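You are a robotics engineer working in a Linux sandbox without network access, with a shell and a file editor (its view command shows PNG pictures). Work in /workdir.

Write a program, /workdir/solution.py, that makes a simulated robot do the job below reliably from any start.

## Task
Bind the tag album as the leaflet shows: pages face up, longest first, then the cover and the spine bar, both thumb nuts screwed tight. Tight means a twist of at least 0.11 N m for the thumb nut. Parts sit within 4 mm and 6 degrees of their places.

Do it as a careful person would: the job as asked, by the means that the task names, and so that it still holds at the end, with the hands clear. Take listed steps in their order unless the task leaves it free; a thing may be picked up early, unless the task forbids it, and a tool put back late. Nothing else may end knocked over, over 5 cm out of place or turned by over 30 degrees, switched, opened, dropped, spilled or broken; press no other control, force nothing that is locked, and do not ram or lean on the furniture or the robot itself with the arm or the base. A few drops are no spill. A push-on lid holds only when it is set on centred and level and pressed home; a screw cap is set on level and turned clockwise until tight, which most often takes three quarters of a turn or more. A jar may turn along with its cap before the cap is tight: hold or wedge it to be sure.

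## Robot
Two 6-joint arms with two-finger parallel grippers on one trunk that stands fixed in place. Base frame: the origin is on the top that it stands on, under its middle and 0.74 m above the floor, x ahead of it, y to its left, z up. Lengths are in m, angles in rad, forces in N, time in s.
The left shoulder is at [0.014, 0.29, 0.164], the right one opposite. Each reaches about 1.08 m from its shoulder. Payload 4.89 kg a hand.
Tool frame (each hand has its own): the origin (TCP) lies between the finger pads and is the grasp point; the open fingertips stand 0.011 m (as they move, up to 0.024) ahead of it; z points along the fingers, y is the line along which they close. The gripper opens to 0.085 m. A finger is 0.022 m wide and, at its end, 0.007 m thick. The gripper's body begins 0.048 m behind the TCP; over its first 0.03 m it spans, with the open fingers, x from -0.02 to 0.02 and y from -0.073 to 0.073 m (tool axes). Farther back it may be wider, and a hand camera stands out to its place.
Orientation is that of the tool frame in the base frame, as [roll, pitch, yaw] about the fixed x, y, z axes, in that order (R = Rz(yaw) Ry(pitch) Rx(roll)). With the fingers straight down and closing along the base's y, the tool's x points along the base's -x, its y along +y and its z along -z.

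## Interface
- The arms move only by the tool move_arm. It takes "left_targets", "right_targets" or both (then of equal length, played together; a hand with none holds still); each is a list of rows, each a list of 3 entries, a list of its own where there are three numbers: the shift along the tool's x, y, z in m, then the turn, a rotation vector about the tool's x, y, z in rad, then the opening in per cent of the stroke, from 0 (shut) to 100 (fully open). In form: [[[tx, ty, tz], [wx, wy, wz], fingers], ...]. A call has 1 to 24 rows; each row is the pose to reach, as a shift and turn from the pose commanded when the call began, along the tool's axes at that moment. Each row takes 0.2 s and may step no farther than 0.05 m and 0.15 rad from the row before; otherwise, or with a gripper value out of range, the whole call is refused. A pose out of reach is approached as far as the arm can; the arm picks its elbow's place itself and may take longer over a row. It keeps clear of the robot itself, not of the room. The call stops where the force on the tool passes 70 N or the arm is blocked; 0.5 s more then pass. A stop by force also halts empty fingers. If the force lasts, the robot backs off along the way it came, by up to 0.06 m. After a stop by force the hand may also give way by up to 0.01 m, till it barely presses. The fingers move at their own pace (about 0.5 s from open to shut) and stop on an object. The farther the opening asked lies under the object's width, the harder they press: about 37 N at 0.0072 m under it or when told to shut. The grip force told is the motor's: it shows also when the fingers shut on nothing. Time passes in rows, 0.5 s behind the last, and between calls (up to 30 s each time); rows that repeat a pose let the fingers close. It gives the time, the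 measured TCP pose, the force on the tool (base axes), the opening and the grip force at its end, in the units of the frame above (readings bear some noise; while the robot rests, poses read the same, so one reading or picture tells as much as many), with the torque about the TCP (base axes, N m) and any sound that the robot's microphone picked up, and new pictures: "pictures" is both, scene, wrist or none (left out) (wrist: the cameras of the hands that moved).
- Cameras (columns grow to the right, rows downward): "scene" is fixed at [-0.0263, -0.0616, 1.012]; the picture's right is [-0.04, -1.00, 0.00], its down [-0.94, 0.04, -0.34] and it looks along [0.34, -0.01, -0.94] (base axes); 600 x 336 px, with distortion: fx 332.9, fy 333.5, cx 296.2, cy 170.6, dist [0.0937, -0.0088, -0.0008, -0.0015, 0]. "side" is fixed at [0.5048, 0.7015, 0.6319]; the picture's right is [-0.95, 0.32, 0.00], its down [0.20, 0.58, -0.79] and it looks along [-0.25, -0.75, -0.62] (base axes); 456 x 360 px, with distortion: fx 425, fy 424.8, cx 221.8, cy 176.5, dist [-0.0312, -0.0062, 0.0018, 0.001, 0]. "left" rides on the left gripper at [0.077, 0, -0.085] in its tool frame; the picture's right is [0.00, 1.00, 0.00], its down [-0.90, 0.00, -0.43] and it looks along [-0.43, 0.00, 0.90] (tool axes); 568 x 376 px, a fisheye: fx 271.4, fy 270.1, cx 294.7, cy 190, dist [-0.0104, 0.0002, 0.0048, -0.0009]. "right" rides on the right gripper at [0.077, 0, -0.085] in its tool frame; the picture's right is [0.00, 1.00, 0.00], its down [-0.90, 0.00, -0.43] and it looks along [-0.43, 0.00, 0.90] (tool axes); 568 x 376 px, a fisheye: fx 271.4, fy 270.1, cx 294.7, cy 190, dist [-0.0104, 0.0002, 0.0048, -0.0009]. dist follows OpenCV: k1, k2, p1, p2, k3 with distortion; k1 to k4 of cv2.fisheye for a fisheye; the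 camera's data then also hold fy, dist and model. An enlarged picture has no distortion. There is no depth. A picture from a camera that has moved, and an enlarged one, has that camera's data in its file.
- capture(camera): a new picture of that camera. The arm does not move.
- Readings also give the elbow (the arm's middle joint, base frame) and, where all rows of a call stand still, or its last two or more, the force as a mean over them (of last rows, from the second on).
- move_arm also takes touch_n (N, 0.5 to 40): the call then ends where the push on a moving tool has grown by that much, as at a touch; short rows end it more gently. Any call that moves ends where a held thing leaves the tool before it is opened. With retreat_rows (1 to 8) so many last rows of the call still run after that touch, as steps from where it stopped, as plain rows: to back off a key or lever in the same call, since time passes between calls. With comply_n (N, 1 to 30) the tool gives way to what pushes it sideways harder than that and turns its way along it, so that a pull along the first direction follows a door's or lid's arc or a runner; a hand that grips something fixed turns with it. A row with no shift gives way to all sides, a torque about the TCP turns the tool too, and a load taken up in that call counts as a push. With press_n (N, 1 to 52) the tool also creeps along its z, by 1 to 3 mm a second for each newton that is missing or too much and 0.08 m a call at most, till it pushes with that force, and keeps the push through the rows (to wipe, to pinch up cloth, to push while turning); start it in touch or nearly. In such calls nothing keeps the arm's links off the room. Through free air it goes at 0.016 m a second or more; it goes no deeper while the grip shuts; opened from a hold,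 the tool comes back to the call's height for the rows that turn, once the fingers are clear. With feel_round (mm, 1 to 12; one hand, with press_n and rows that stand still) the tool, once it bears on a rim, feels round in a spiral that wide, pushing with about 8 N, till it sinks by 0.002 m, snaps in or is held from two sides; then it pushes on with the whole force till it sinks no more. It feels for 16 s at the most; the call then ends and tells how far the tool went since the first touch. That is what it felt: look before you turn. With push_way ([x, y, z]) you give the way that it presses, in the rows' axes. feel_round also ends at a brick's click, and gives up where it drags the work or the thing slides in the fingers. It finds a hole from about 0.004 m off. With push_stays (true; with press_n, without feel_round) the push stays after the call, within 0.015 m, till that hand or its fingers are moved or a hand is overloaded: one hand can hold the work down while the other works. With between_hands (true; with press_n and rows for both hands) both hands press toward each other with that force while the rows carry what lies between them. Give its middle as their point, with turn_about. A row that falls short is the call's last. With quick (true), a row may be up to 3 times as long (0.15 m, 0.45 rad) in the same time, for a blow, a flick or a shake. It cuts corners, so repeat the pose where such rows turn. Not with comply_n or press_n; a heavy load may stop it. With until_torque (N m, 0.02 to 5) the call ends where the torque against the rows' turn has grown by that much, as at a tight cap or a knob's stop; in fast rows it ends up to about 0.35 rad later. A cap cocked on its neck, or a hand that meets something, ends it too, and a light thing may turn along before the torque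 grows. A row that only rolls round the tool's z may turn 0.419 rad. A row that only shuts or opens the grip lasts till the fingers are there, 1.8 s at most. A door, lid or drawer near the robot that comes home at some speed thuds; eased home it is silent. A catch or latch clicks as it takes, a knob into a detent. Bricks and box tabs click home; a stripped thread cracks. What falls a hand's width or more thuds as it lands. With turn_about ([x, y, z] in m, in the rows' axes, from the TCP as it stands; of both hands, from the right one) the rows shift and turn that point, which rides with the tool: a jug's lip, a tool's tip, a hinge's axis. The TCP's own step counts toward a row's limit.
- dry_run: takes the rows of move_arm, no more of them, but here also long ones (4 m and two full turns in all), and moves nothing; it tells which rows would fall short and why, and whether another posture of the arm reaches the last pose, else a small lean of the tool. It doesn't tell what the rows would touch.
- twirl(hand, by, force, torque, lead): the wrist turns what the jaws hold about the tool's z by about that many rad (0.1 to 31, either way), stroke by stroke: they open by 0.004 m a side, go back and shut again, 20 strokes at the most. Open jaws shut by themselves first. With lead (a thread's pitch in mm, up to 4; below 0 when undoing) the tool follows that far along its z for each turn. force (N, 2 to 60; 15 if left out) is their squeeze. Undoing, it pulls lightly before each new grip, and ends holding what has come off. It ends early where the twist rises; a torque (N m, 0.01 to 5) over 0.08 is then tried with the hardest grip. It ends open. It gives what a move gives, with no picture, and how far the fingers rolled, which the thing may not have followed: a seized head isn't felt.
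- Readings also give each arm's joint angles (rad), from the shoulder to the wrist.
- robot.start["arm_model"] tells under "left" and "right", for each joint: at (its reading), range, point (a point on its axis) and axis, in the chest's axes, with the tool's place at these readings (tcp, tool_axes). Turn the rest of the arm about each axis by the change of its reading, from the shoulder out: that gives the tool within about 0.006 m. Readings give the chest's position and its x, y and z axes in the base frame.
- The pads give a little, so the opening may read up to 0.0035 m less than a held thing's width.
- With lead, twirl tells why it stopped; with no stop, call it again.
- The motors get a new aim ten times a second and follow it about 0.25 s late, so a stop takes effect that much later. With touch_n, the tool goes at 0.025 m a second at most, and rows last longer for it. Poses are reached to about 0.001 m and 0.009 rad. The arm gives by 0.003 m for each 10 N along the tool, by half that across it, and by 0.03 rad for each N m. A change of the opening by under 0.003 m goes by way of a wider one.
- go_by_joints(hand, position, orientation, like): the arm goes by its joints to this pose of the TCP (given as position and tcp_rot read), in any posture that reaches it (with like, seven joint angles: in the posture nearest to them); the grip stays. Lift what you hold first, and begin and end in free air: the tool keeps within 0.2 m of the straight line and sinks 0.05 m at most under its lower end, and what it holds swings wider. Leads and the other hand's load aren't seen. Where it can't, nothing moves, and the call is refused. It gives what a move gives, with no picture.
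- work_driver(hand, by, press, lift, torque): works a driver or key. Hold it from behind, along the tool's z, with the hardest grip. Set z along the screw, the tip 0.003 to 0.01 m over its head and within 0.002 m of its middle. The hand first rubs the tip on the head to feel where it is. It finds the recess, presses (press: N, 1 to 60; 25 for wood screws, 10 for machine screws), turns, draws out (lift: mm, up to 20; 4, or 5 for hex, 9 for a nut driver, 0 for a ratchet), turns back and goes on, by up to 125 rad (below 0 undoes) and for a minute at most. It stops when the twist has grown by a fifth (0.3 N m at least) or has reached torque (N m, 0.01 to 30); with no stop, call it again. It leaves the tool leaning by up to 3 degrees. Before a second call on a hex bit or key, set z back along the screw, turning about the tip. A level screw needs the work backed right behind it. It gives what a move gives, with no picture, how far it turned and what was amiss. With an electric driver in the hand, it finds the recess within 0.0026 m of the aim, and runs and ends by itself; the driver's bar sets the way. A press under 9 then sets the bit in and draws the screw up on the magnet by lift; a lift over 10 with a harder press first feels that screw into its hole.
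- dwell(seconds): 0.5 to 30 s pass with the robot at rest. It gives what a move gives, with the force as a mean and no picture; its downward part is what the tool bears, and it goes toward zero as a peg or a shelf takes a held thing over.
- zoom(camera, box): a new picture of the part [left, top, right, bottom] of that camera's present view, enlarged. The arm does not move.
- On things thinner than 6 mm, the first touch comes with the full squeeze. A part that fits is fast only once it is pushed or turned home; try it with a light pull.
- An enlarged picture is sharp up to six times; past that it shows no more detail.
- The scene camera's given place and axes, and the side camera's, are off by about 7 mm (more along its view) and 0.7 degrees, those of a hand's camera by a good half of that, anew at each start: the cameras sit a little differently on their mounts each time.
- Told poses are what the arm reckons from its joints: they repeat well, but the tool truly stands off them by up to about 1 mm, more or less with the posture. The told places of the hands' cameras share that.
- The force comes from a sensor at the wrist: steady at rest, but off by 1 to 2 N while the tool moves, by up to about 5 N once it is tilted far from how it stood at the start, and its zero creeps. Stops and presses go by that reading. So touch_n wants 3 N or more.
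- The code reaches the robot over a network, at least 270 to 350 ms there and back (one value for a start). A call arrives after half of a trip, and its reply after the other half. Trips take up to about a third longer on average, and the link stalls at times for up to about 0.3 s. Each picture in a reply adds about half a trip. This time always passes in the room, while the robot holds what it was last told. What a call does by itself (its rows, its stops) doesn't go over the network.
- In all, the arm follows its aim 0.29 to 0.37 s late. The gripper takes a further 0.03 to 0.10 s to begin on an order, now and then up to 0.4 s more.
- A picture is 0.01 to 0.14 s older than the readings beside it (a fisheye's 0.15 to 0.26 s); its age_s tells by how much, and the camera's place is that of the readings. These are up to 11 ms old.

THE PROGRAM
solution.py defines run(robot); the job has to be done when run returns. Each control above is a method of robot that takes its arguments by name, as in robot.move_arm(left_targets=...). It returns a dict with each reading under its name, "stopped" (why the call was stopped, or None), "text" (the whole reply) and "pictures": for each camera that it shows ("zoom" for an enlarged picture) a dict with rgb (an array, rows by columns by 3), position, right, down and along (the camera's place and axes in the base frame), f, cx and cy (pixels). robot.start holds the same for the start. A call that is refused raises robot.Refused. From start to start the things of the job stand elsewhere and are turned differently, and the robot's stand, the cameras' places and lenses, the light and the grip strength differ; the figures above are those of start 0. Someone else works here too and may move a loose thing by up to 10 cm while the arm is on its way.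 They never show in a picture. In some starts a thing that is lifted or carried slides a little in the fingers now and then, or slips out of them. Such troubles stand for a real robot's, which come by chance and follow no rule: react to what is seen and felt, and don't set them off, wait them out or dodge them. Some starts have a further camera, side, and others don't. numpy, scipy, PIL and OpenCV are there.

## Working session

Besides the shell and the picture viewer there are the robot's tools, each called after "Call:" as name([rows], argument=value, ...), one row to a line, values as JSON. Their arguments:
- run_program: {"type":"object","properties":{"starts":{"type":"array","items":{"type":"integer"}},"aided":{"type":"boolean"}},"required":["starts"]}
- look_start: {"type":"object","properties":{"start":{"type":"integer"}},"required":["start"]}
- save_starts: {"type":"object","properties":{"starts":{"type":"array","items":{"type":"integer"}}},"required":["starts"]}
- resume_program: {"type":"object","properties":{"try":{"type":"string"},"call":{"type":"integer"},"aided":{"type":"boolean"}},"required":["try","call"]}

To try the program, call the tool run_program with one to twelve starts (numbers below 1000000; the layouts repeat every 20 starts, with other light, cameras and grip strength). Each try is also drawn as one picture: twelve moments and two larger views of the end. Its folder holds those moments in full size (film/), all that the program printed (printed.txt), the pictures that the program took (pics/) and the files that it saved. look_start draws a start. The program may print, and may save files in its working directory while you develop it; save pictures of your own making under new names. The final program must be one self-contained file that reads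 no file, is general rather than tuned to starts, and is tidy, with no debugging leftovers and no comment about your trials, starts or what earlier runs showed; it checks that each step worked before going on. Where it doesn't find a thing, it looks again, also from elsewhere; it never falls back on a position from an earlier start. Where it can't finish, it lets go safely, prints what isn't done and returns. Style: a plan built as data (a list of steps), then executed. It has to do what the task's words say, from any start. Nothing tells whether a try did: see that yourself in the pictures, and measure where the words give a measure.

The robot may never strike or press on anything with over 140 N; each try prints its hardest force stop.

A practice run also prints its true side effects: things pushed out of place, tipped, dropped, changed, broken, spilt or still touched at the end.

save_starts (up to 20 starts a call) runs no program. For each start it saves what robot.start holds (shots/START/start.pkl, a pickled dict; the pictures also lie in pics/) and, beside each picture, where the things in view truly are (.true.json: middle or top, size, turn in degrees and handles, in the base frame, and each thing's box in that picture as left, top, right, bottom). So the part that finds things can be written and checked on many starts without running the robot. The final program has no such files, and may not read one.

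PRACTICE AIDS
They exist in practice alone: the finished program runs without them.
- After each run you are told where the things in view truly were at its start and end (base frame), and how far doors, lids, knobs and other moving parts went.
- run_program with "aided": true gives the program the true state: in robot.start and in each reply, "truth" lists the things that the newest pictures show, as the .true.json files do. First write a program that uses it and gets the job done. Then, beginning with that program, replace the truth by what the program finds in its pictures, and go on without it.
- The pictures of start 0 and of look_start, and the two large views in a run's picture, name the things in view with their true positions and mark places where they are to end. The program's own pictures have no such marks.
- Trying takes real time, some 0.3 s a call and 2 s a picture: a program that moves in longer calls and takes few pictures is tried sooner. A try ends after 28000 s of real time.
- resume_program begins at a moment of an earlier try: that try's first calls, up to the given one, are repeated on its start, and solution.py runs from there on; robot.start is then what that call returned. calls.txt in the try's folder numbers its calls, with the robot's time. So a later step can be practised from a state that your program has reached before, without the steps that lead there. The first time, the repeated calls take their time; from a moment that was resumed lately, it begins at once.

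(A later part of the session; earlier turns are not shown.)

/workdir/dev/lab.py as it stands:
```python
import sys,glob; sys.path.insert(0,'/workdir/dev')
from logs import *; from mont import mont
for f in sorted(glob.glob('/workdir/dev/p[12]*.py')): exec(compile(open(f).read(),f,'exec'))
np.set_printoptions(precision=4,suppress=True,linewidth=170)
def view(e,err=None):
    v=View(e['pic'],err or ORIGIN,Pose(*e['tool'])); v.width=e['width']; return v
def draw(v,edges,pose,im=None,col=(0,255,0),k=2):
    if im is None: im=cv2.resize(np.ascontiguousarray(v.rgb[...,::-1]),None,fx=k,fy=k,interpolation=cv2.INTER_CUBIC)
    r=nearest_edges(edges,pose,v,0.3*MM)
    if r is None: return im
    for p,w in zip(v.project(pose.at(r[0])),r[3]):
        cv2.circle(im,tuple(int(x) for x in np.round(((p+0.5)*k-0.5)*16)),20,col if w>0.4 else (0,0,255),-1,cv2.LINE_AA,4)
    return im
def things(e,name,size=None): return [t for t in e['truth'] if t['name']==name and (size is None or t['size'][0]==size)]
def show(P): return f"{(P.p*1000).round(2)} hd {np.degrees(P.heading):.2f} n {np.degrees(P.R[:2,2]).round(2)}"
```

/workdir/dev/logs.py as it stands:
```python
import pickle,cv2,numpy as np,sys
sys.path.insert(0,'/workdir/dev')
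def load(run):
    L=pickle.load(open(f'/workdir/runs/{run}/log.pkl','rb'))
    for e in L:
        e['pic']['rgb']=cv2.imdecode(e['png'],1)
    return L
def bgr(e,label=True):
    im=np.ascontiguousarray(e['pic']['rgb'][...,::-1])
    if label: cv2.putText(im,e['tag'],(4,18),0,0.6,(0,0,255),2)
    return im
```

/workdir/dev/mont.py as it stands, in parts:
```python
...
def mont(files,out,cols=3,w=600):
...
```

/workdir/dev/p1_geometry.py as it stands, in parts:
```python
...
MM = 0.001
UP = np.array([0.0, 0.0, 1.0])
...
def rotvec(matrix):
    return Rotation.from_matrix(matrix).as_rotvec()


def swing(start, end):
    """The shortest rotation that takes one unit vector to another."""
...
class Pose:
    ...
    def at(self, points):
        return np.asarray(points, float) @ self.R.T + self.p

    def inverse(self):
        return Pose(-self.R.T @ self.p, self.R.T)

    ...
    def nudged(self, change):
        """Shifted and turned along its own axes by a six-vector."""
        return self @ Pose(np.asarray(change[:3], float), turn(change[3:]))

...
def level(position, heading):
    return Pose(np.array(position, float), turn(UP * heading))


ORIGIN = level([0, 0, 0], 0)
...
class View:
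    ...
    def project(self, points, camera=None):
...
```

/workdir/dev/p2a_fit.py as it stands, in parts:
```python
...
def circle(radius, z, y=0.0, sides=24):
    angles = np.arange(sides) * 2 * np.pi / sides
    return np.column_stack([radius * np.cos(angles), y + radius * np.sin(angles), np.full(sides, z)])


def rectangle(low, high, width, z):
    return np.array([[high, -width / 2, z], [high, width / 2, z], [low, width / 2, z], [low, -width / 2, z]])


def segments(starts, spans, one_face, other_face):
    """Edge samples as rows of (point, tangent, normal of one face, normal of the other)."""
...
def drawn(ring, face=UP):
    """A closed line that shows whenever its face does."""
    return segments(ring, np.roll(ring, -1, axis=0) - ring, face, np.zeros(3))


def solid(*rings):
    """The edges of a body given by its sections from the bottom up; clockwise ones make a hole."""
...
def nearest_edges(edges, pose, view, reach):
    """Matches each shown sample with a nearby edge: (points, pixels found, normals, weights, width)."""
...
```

View /tmp/m1.png

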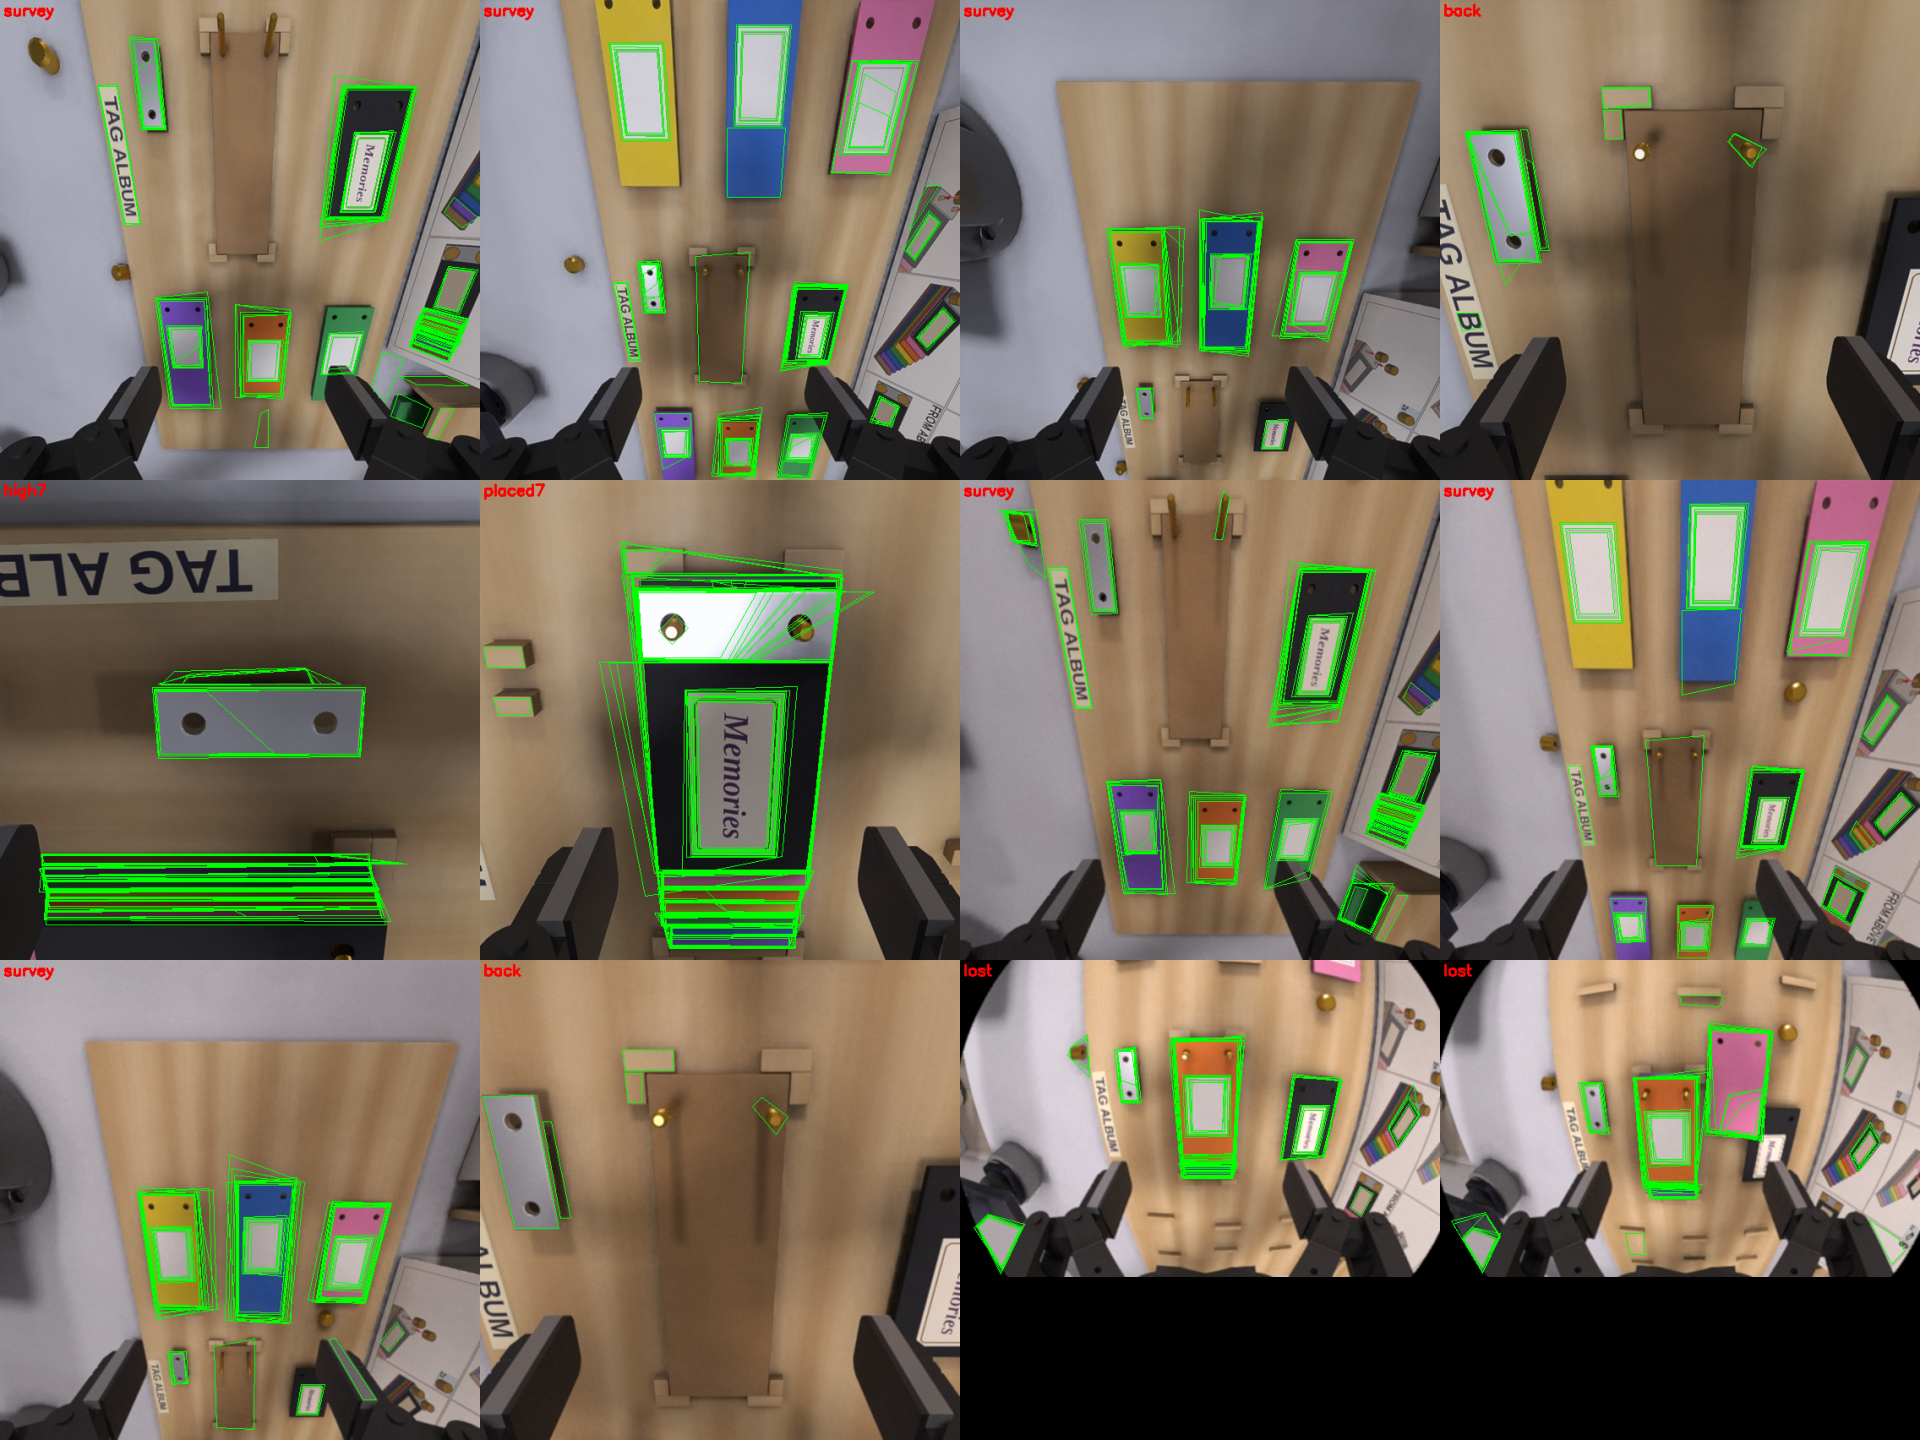

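```bash
cd /workdir && cat > /tmp/c.py <<'EOF'
exec(open('/workdir/dev/lab.py').read())
def plate(length,label):
    body=solid(rectangle(0.012-length,0.012,0.056,-0.004),rectangle(0.012-length,0.012,0.056,0))
    holes=[solid(circle(0.003,-0.004,y)[::-1],circle(0.003,0,y)[::-1]) for y in(-0.018,0.018)]
    return np.concatenate([body]+holes+([drawn(rectangle(*label,0))] if label else []))
def calib(views,poses):
    keys=rectangle(-0.088,0.012,0.056,0)
    seen=[v.project(P.at(keys)) for v,P in zip(views,poses)]
    def res(x):
        E=ORIGIN.nudged(x[:6]); P=poses[0].nudged(x[6:])
        r=[((v.project(P.at(keys),v.told@E)-s)/v.data['f']*0.17/0.0003).ravel() for v,s in zip(views,seen)]
        return np.r_[np.concatenate(r),x[:3]/0.006,x[3:6]/0.01]
    s=least_squares(res,np.zeros(12),x_scale=0.001)
    return ORIGIN.nudged(s.x[:6]),poses[0].nudged(s.x[6:]),s
def side(v,P,a,b,shift):
    # offset of an edge from its model place
    E=segments(np.array([a]),np.array([b])-a,UP,np.zeros(3))
    best=[]
    pts,tg,n,w,_=nearest_edges(E,P,v,0.9*MM)
    px=v.project(P.at(pts)); mv=np.sum((v.project(P.at(pts+shift*MM))-px)*n,1)
    return np.median(np.sum((tg-px)*n,1)/mv)
errs={}
for run in('011_start6','011_start10'):
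    L=load(run); E=plate(0.1,None)
    V=[view(e) for e in L[8:14]]
    G=level([0.44,0.133,0.021],np.pi/2)
    P0,_=fit(E,V[:1],G,reach=5*MM)
    err=V[0].told.inverse()@G@P0.inverse()@V[0].told
    V=[view(e,Pose(err.p*0+V[0].told.R.T@(G.p-P0.p),np.eye(3))) for e in L[8:14]]
    F=[fit(E,[v],G,reach=3*MM) for v in V]; print([round(f[1],2) for f in F])
    err,P,s=calib(V,[f[0] for f in F]); print('err',err.p*1000,np.degrees(rotvec(err.R)),show(P),'rms',np.sqrt(np.mean(s.fun[:-6]**2))*0.3)
    errs[run]=(err.p,err.R)
    for e in L[8:14]:
        v=view(e,err); P,s=fit(E,[v],G)
        X,Y=np.eye(3)[:2]
        print(show(P),round(s,2),'label',np.round([-19+side(v,P,[-0.019,-0.012,0],[-0.019,0.012,0],X),-79+side(v,P,[-0.079,-0.012,0],[-0.079,0.012,0],X),15+side(v,P,[-0.07,0.015,0],[-0.03,0.015,0],Y),-15+side(v,P,[-0.07,-0.015,0],[-0.03,-0.015,0],Y)],2))
    for e in L:
        if e['tag'][:3]=='low' and int(e['tag'][3])<6:
            ln=round(0.16-0.01*int(e['tag'][3]),2); t=things(e,'album page',ln)[0]
            v=view(e,err); P,s=fit(plate(ln,None),[v],level(np.array(t['centre'])+[0,ln/2-0.012,0.002],np.pi/2))
            print(e['tag'],show(P),round(s,2),'label',np.round([-21+side(v,P,[-0.021,-0.012,0],[-0.021,0.012,0],X),-81+side(v,P,[-0.081,-0.012,0],[-0.081,0.012,0],X),20+side(v,P,[-0.07,0.02,0],[-0.03,0.02,0],Y),-20+side(v,P,[-0.07,-0.02,0],[-0.03,-0.02,0],Y)],2))
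pickle.dump(errs,open('/tmp/errs.pkl','wb'))
EOF
python3 /tmp/c.py
```

```text
[0.92, 0.88, 0.87, 0.94, 0.95, 0.93]
err [-4.7166  4.6698 -5.0558] [ 0.1404  0.0649 -0.0345] [439.56 132.09  20.89] hd 90.10 n [0.13 0.11] rms 0.063359950239678
[439.56 132.21  21.14] hd 90.05 n [ 0.05 -0.01] 0.92 label [-20.05 -78.91  15.14 -15.19]
[439.54 132.13  20.93] hd 90.16 n [ 0.47 -0.03] 0.88 label [-19.76 -78.6   15.05 -15.43]
[439.57 132.15  20.86] hd 90.11 n [0.04 0.13] 0.87 label [-19.57 -78.38  15.18 -15.14]
[439.56 131.96  20.97] hd 90.10 n [ 0.07 -0.06] 0.94 label [-19.68 -78.42  15.19 -15.11]
[439.53 132.    21.14] hd 90.11 n [-0.03 -0.05] 0.95 label [-19.97 -78.72  15.14 -15.16]
[439.52 132.02  21.02] hd 90.08 n [ 0.01 -0.02] 0.93 label [-20.02 -78.78  15.12 -15.15]
low0 [254.57 -52.31  21.39] hd 90.09 n [0.05 0.12] 0.93 label [-22.1  -79.79  20.1  -20.19]
low1 [354.42 372.21  21.04] hd 90.08 n [-0.04  0.16] 0.94 label [-22.1  -79.8   20.14 -20.19]
low2 [454.47 -62.49  21.13] hd 90.08 n [0.02 0.12] 0.91 label [-22.12 -79.79  20.14 -20.21]
low3 [254.65 362.19  21.2 ] hd 90.08 n [0.03 0.13] 0.91 label [-22.06 -82.44  20.17 -20.18]
low4 [354.48 -72.82  21.42] hd 90.08 n [ 0.11 -0.02] 0.86 label [-21.93 -82.37  20.16 -20.19]
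low5 [454.73 352.38  21.15] hd 90.09 n [-0.04  0.06] 0.91 label [-22.08 -82.35  20.1  -20.16]
[0.9, 0.58, 0.86, 0.92, 0.94, 0.92]
err [ 1.2996 -0.9514  0.1537] [ 0.2309 -0.0653  0.0805] [439.86 133.67  20.5 ] hd 89.96 n [-0.2   0.03] rms 0.11302610890164913
[439.83 133.56  20.46] hd 89.95 n [0.13 0.13] 0.9 label [-20.04 -78.99  15.23 -15.2 ]
[440.22 133.82  20.27] hd 89.96 n [0.49 0.13] 0.82 label [-19.74 -78.68  15.1  -15.55]
[439.93 133.75  20.37] hd 89.99 n [-0.01  0.04] 0.86 label [-19.45 -78.36  15.21 -15.22]
[439.87 133.6   20.46] hd 90.00 n [-0.03 -0.25] 0.92 label [-19.55 -78.38  15.21 -15.23]
[439.9  133.69  20.53] hd 90.01 n [-0.08  0.21] 0.94 label [-19.95 -78.76  15.21 -15.19]
[439.85 133.69  20.07] hd 89.98 n [0.05 0.19] 0.92 label [-20.02 -78.8   15.21 -15.18]
low0 [255.01 -50.92  20.92] hd 89.96 n [0.08 0.2 ] 0.93 label [-22.1  -79.82  20.15 -20.19]
low1 [355.08 374.    20.56] hd 89.97 n [-0.02  0.27] 0.94 label [-22.14 -79.89  20.22 -20.22]
low2 [455.21 -61.24  20.5 ] hd 89.97 n [0.12 0.26] 0.89 label [-22.11 -79.93  20.25 -20.23]
low3 [254.91 363.86  20.54] hd 89.97 n [0.03 0.29] 0.91 label [-22.1  -79.79  20.23 -20.22]
low4 [355.08 -71.13  20.67] hd 89.98 n [0.12 0.14] 0.89 label [-21.97 -79.75  20.2  -20.22]
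low4 [324.78 169.34  33.49] hd 90.34 n [-0.11  0.23] 0.84 label [-22.12 -79.81  20.19 -20.24]
low5 [455.12 354.17  20.47] hd 89.98 n [0.08 0.21] 0.9 label [-22.1  -82.4   20.14 -20.17]
```

```bash
cd /workdir && cat > /tmp/b.py <<'EOF'
exec(open('/workdir/dev/lab.py').read())
import json
ims=[]
def bm(rgb):
    im=cv2.GaussianBlur(rgb.astype(np.float32),(0,0),0.8)
    r,g,b=np.moveaxis(np.log(im+6),-1,0)
    y=g-b
    th=cv2.morphologyEx(y,cv2.MORPH_TOPHAT,cv2.getStructuringElement(cv2.MORPH_ELLIPSE,(35,35)))
    return [cv2.applyColorMap(np.clip(x,0,255).astype(np.uint8),cv2.COLORMAP_JET) for x in (y*170,th*300)]
for run,idx in (('011_start6',[3,5]),('011_start10',[3,5])):
    L=load(run)
    for i in idx: ims+=[bgr(L[i])]+bm(L[i]['pic']['rgb'])
mont(ims,'/tmp/m1.png',6,330)
EOF
python3 /tmp/b.py
```

```text
(no output)
```

View /tmp/m1.png

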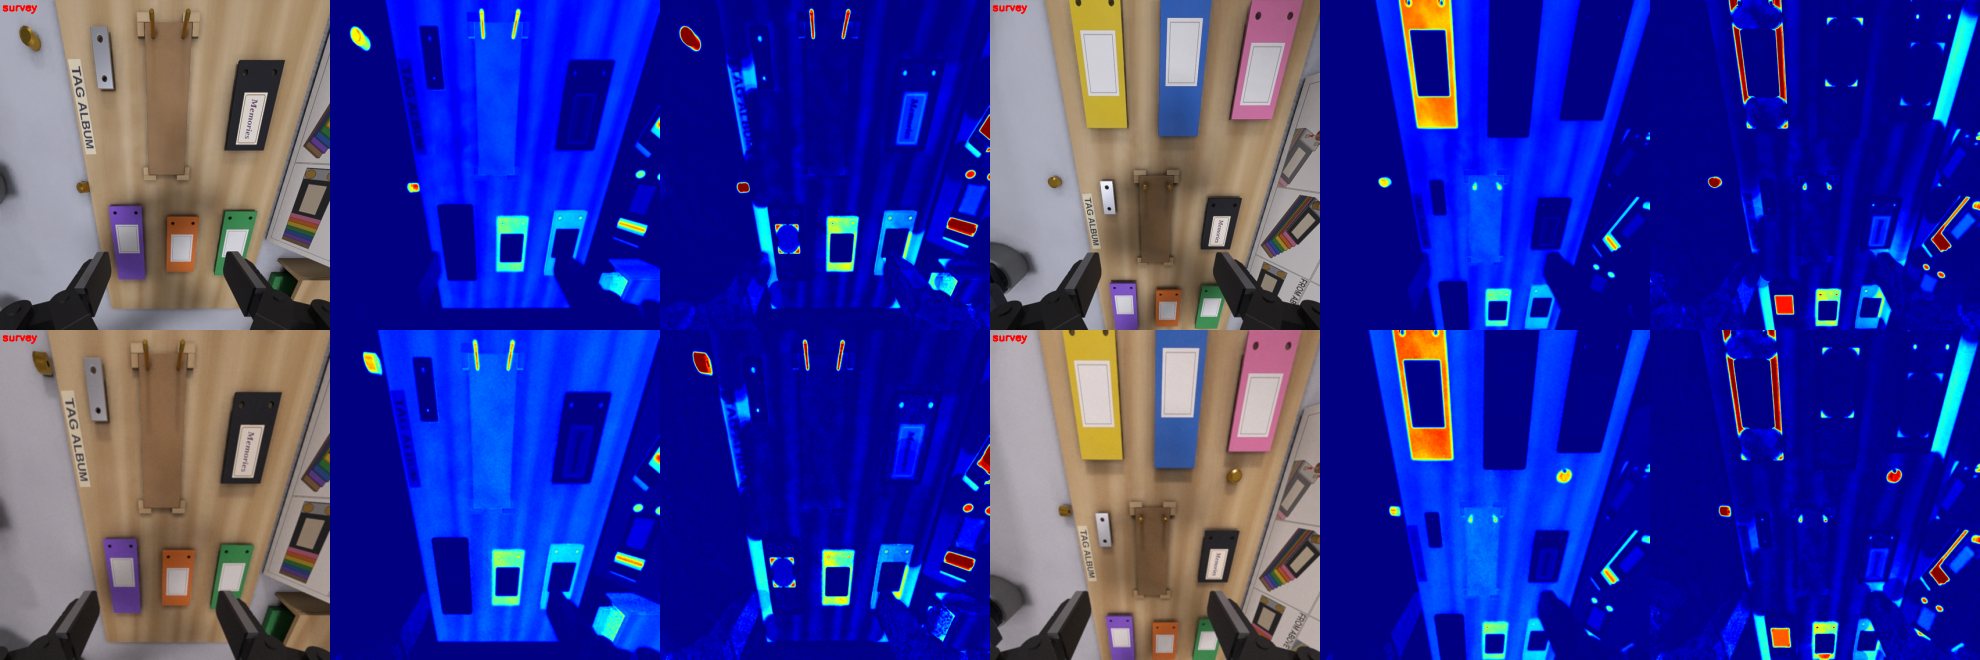

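```bash
cd /workdir && cat > /tmp/n.py <<'EOF'
exec(open('/workdir/dev/lab.py').read())
import time
errs=pickle.load(open('/tmp/errs.pkl','rb'))
L=load('011_start6'); err=Pose(*errs['011_start6'])
def nut(R=9.0,r=6.0,h=3.0,H=14):
    R,r,h,H=np.array([R,r,h,H])*MM
    return np.concatenate([solid(circle(R,-H/2,sides=36),circle(R,H/2-h,sides=36),circle(r,H/2,sides=36)),drawn(circle(r,H/2)),drawn(circle(0.003,-H/2),-UP)])
V=[view(L[i],err) for i in (70,71,72)]
a=np.radians(33); G=Pose(np.array([0.185,-0.011,0.010]),swing(UP,np.array([-np.sin(a),0,np.cos(a)])))
sl=(0.01,)*3+(0.4,0.4,1e-3)
from scipy.optimize import minimize
P,s=fit(nut(),V,G,2*MM,sl); print(show(P),s)
best=[]
for R in(8.8,9.0,9.2):
  for r in (5.4,5.7,6.0,6.3):
    for h in (2.5,3,3.5,4):
        Q,s=fit(nut(R,r,h),V,P,0.5*MM,sl); best.append((round(s,3),R,r,h))
print(sorted(best)[::-1][:8])
_,R,r,h=max(best); E=nut(R,r,h); P,s=fit(E,V,P,1*MM,sl); print(show(P),s)
ims=[draw(v,E,P) for v in V]
for i in (65,66,67,68):
    v=view(L[i],err); t=things(L[i],'thumb nut')[0]
    P,s=fit(E,[v],level(t['centre'],0),1.5*MM,sl); print(L[i]['tag'],t['centre'],show(P),round(s,2),'in hand',show(v.tool.inverse()@P)); ims.append(draw(v,E,P))
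mont(ims,'/tmp/m1.png',4,480)
EOF
python3 /tmp/n.py
```

```text
[184.53 -11.77  10.61] hd -0.08 n [-30.06   7.34] 0.8219826113022455
[(0.87, 9.0, 6.0, 2.5), (0.849, 9.0, 5.7, 2.5), (0.822, 9.0, 6.0, 3), (0.81, 8.8, 6.0, 2.5), (0.806, 9.0, 6.0, 3.5), (0.806, 9.0, 5.7, 3), (0.8, 9.0, 6.0, 4), (0.777, 8.8, 5.7, 2.5)]
[184.56 -11.78  10.59] hd -0.07 n [-30.13   7.36] 0.8699625910068851
nut [0.156, 0.169, 0.007] [155.49 167.44   6.94] hd -0.00 n [-0.27 -0.13] 0.86 in hand [-1.16 -0.08 58.36] hd 89.90 n [-0.13 -0.31]
nutheld [0.156, 0.169, 0.08] [155.31 167.34  79.35] hd 0.00 n [-0.25  0.26] 0.86 in hand [-1.46 -0.21 20.95] hd 90.41 n [ 0.26 -0.21]
nutover [0.308, 0.143, 0.065] [307.27 141.77  65.19] hd -0.00 n [0.25 0.27] 0.85 in hand [-1.13  0.25 20.41] hd 90.01 n [0.27 0.04]
nutset [0.307, 0.169, 0.058] [306.84 167.42  58.01] hd 0.00 n [-0.17  0.25] 0.84 in hand [-0.88 -0.39 19.99] hd 89.90 n [ 0.25 -0.37]
```

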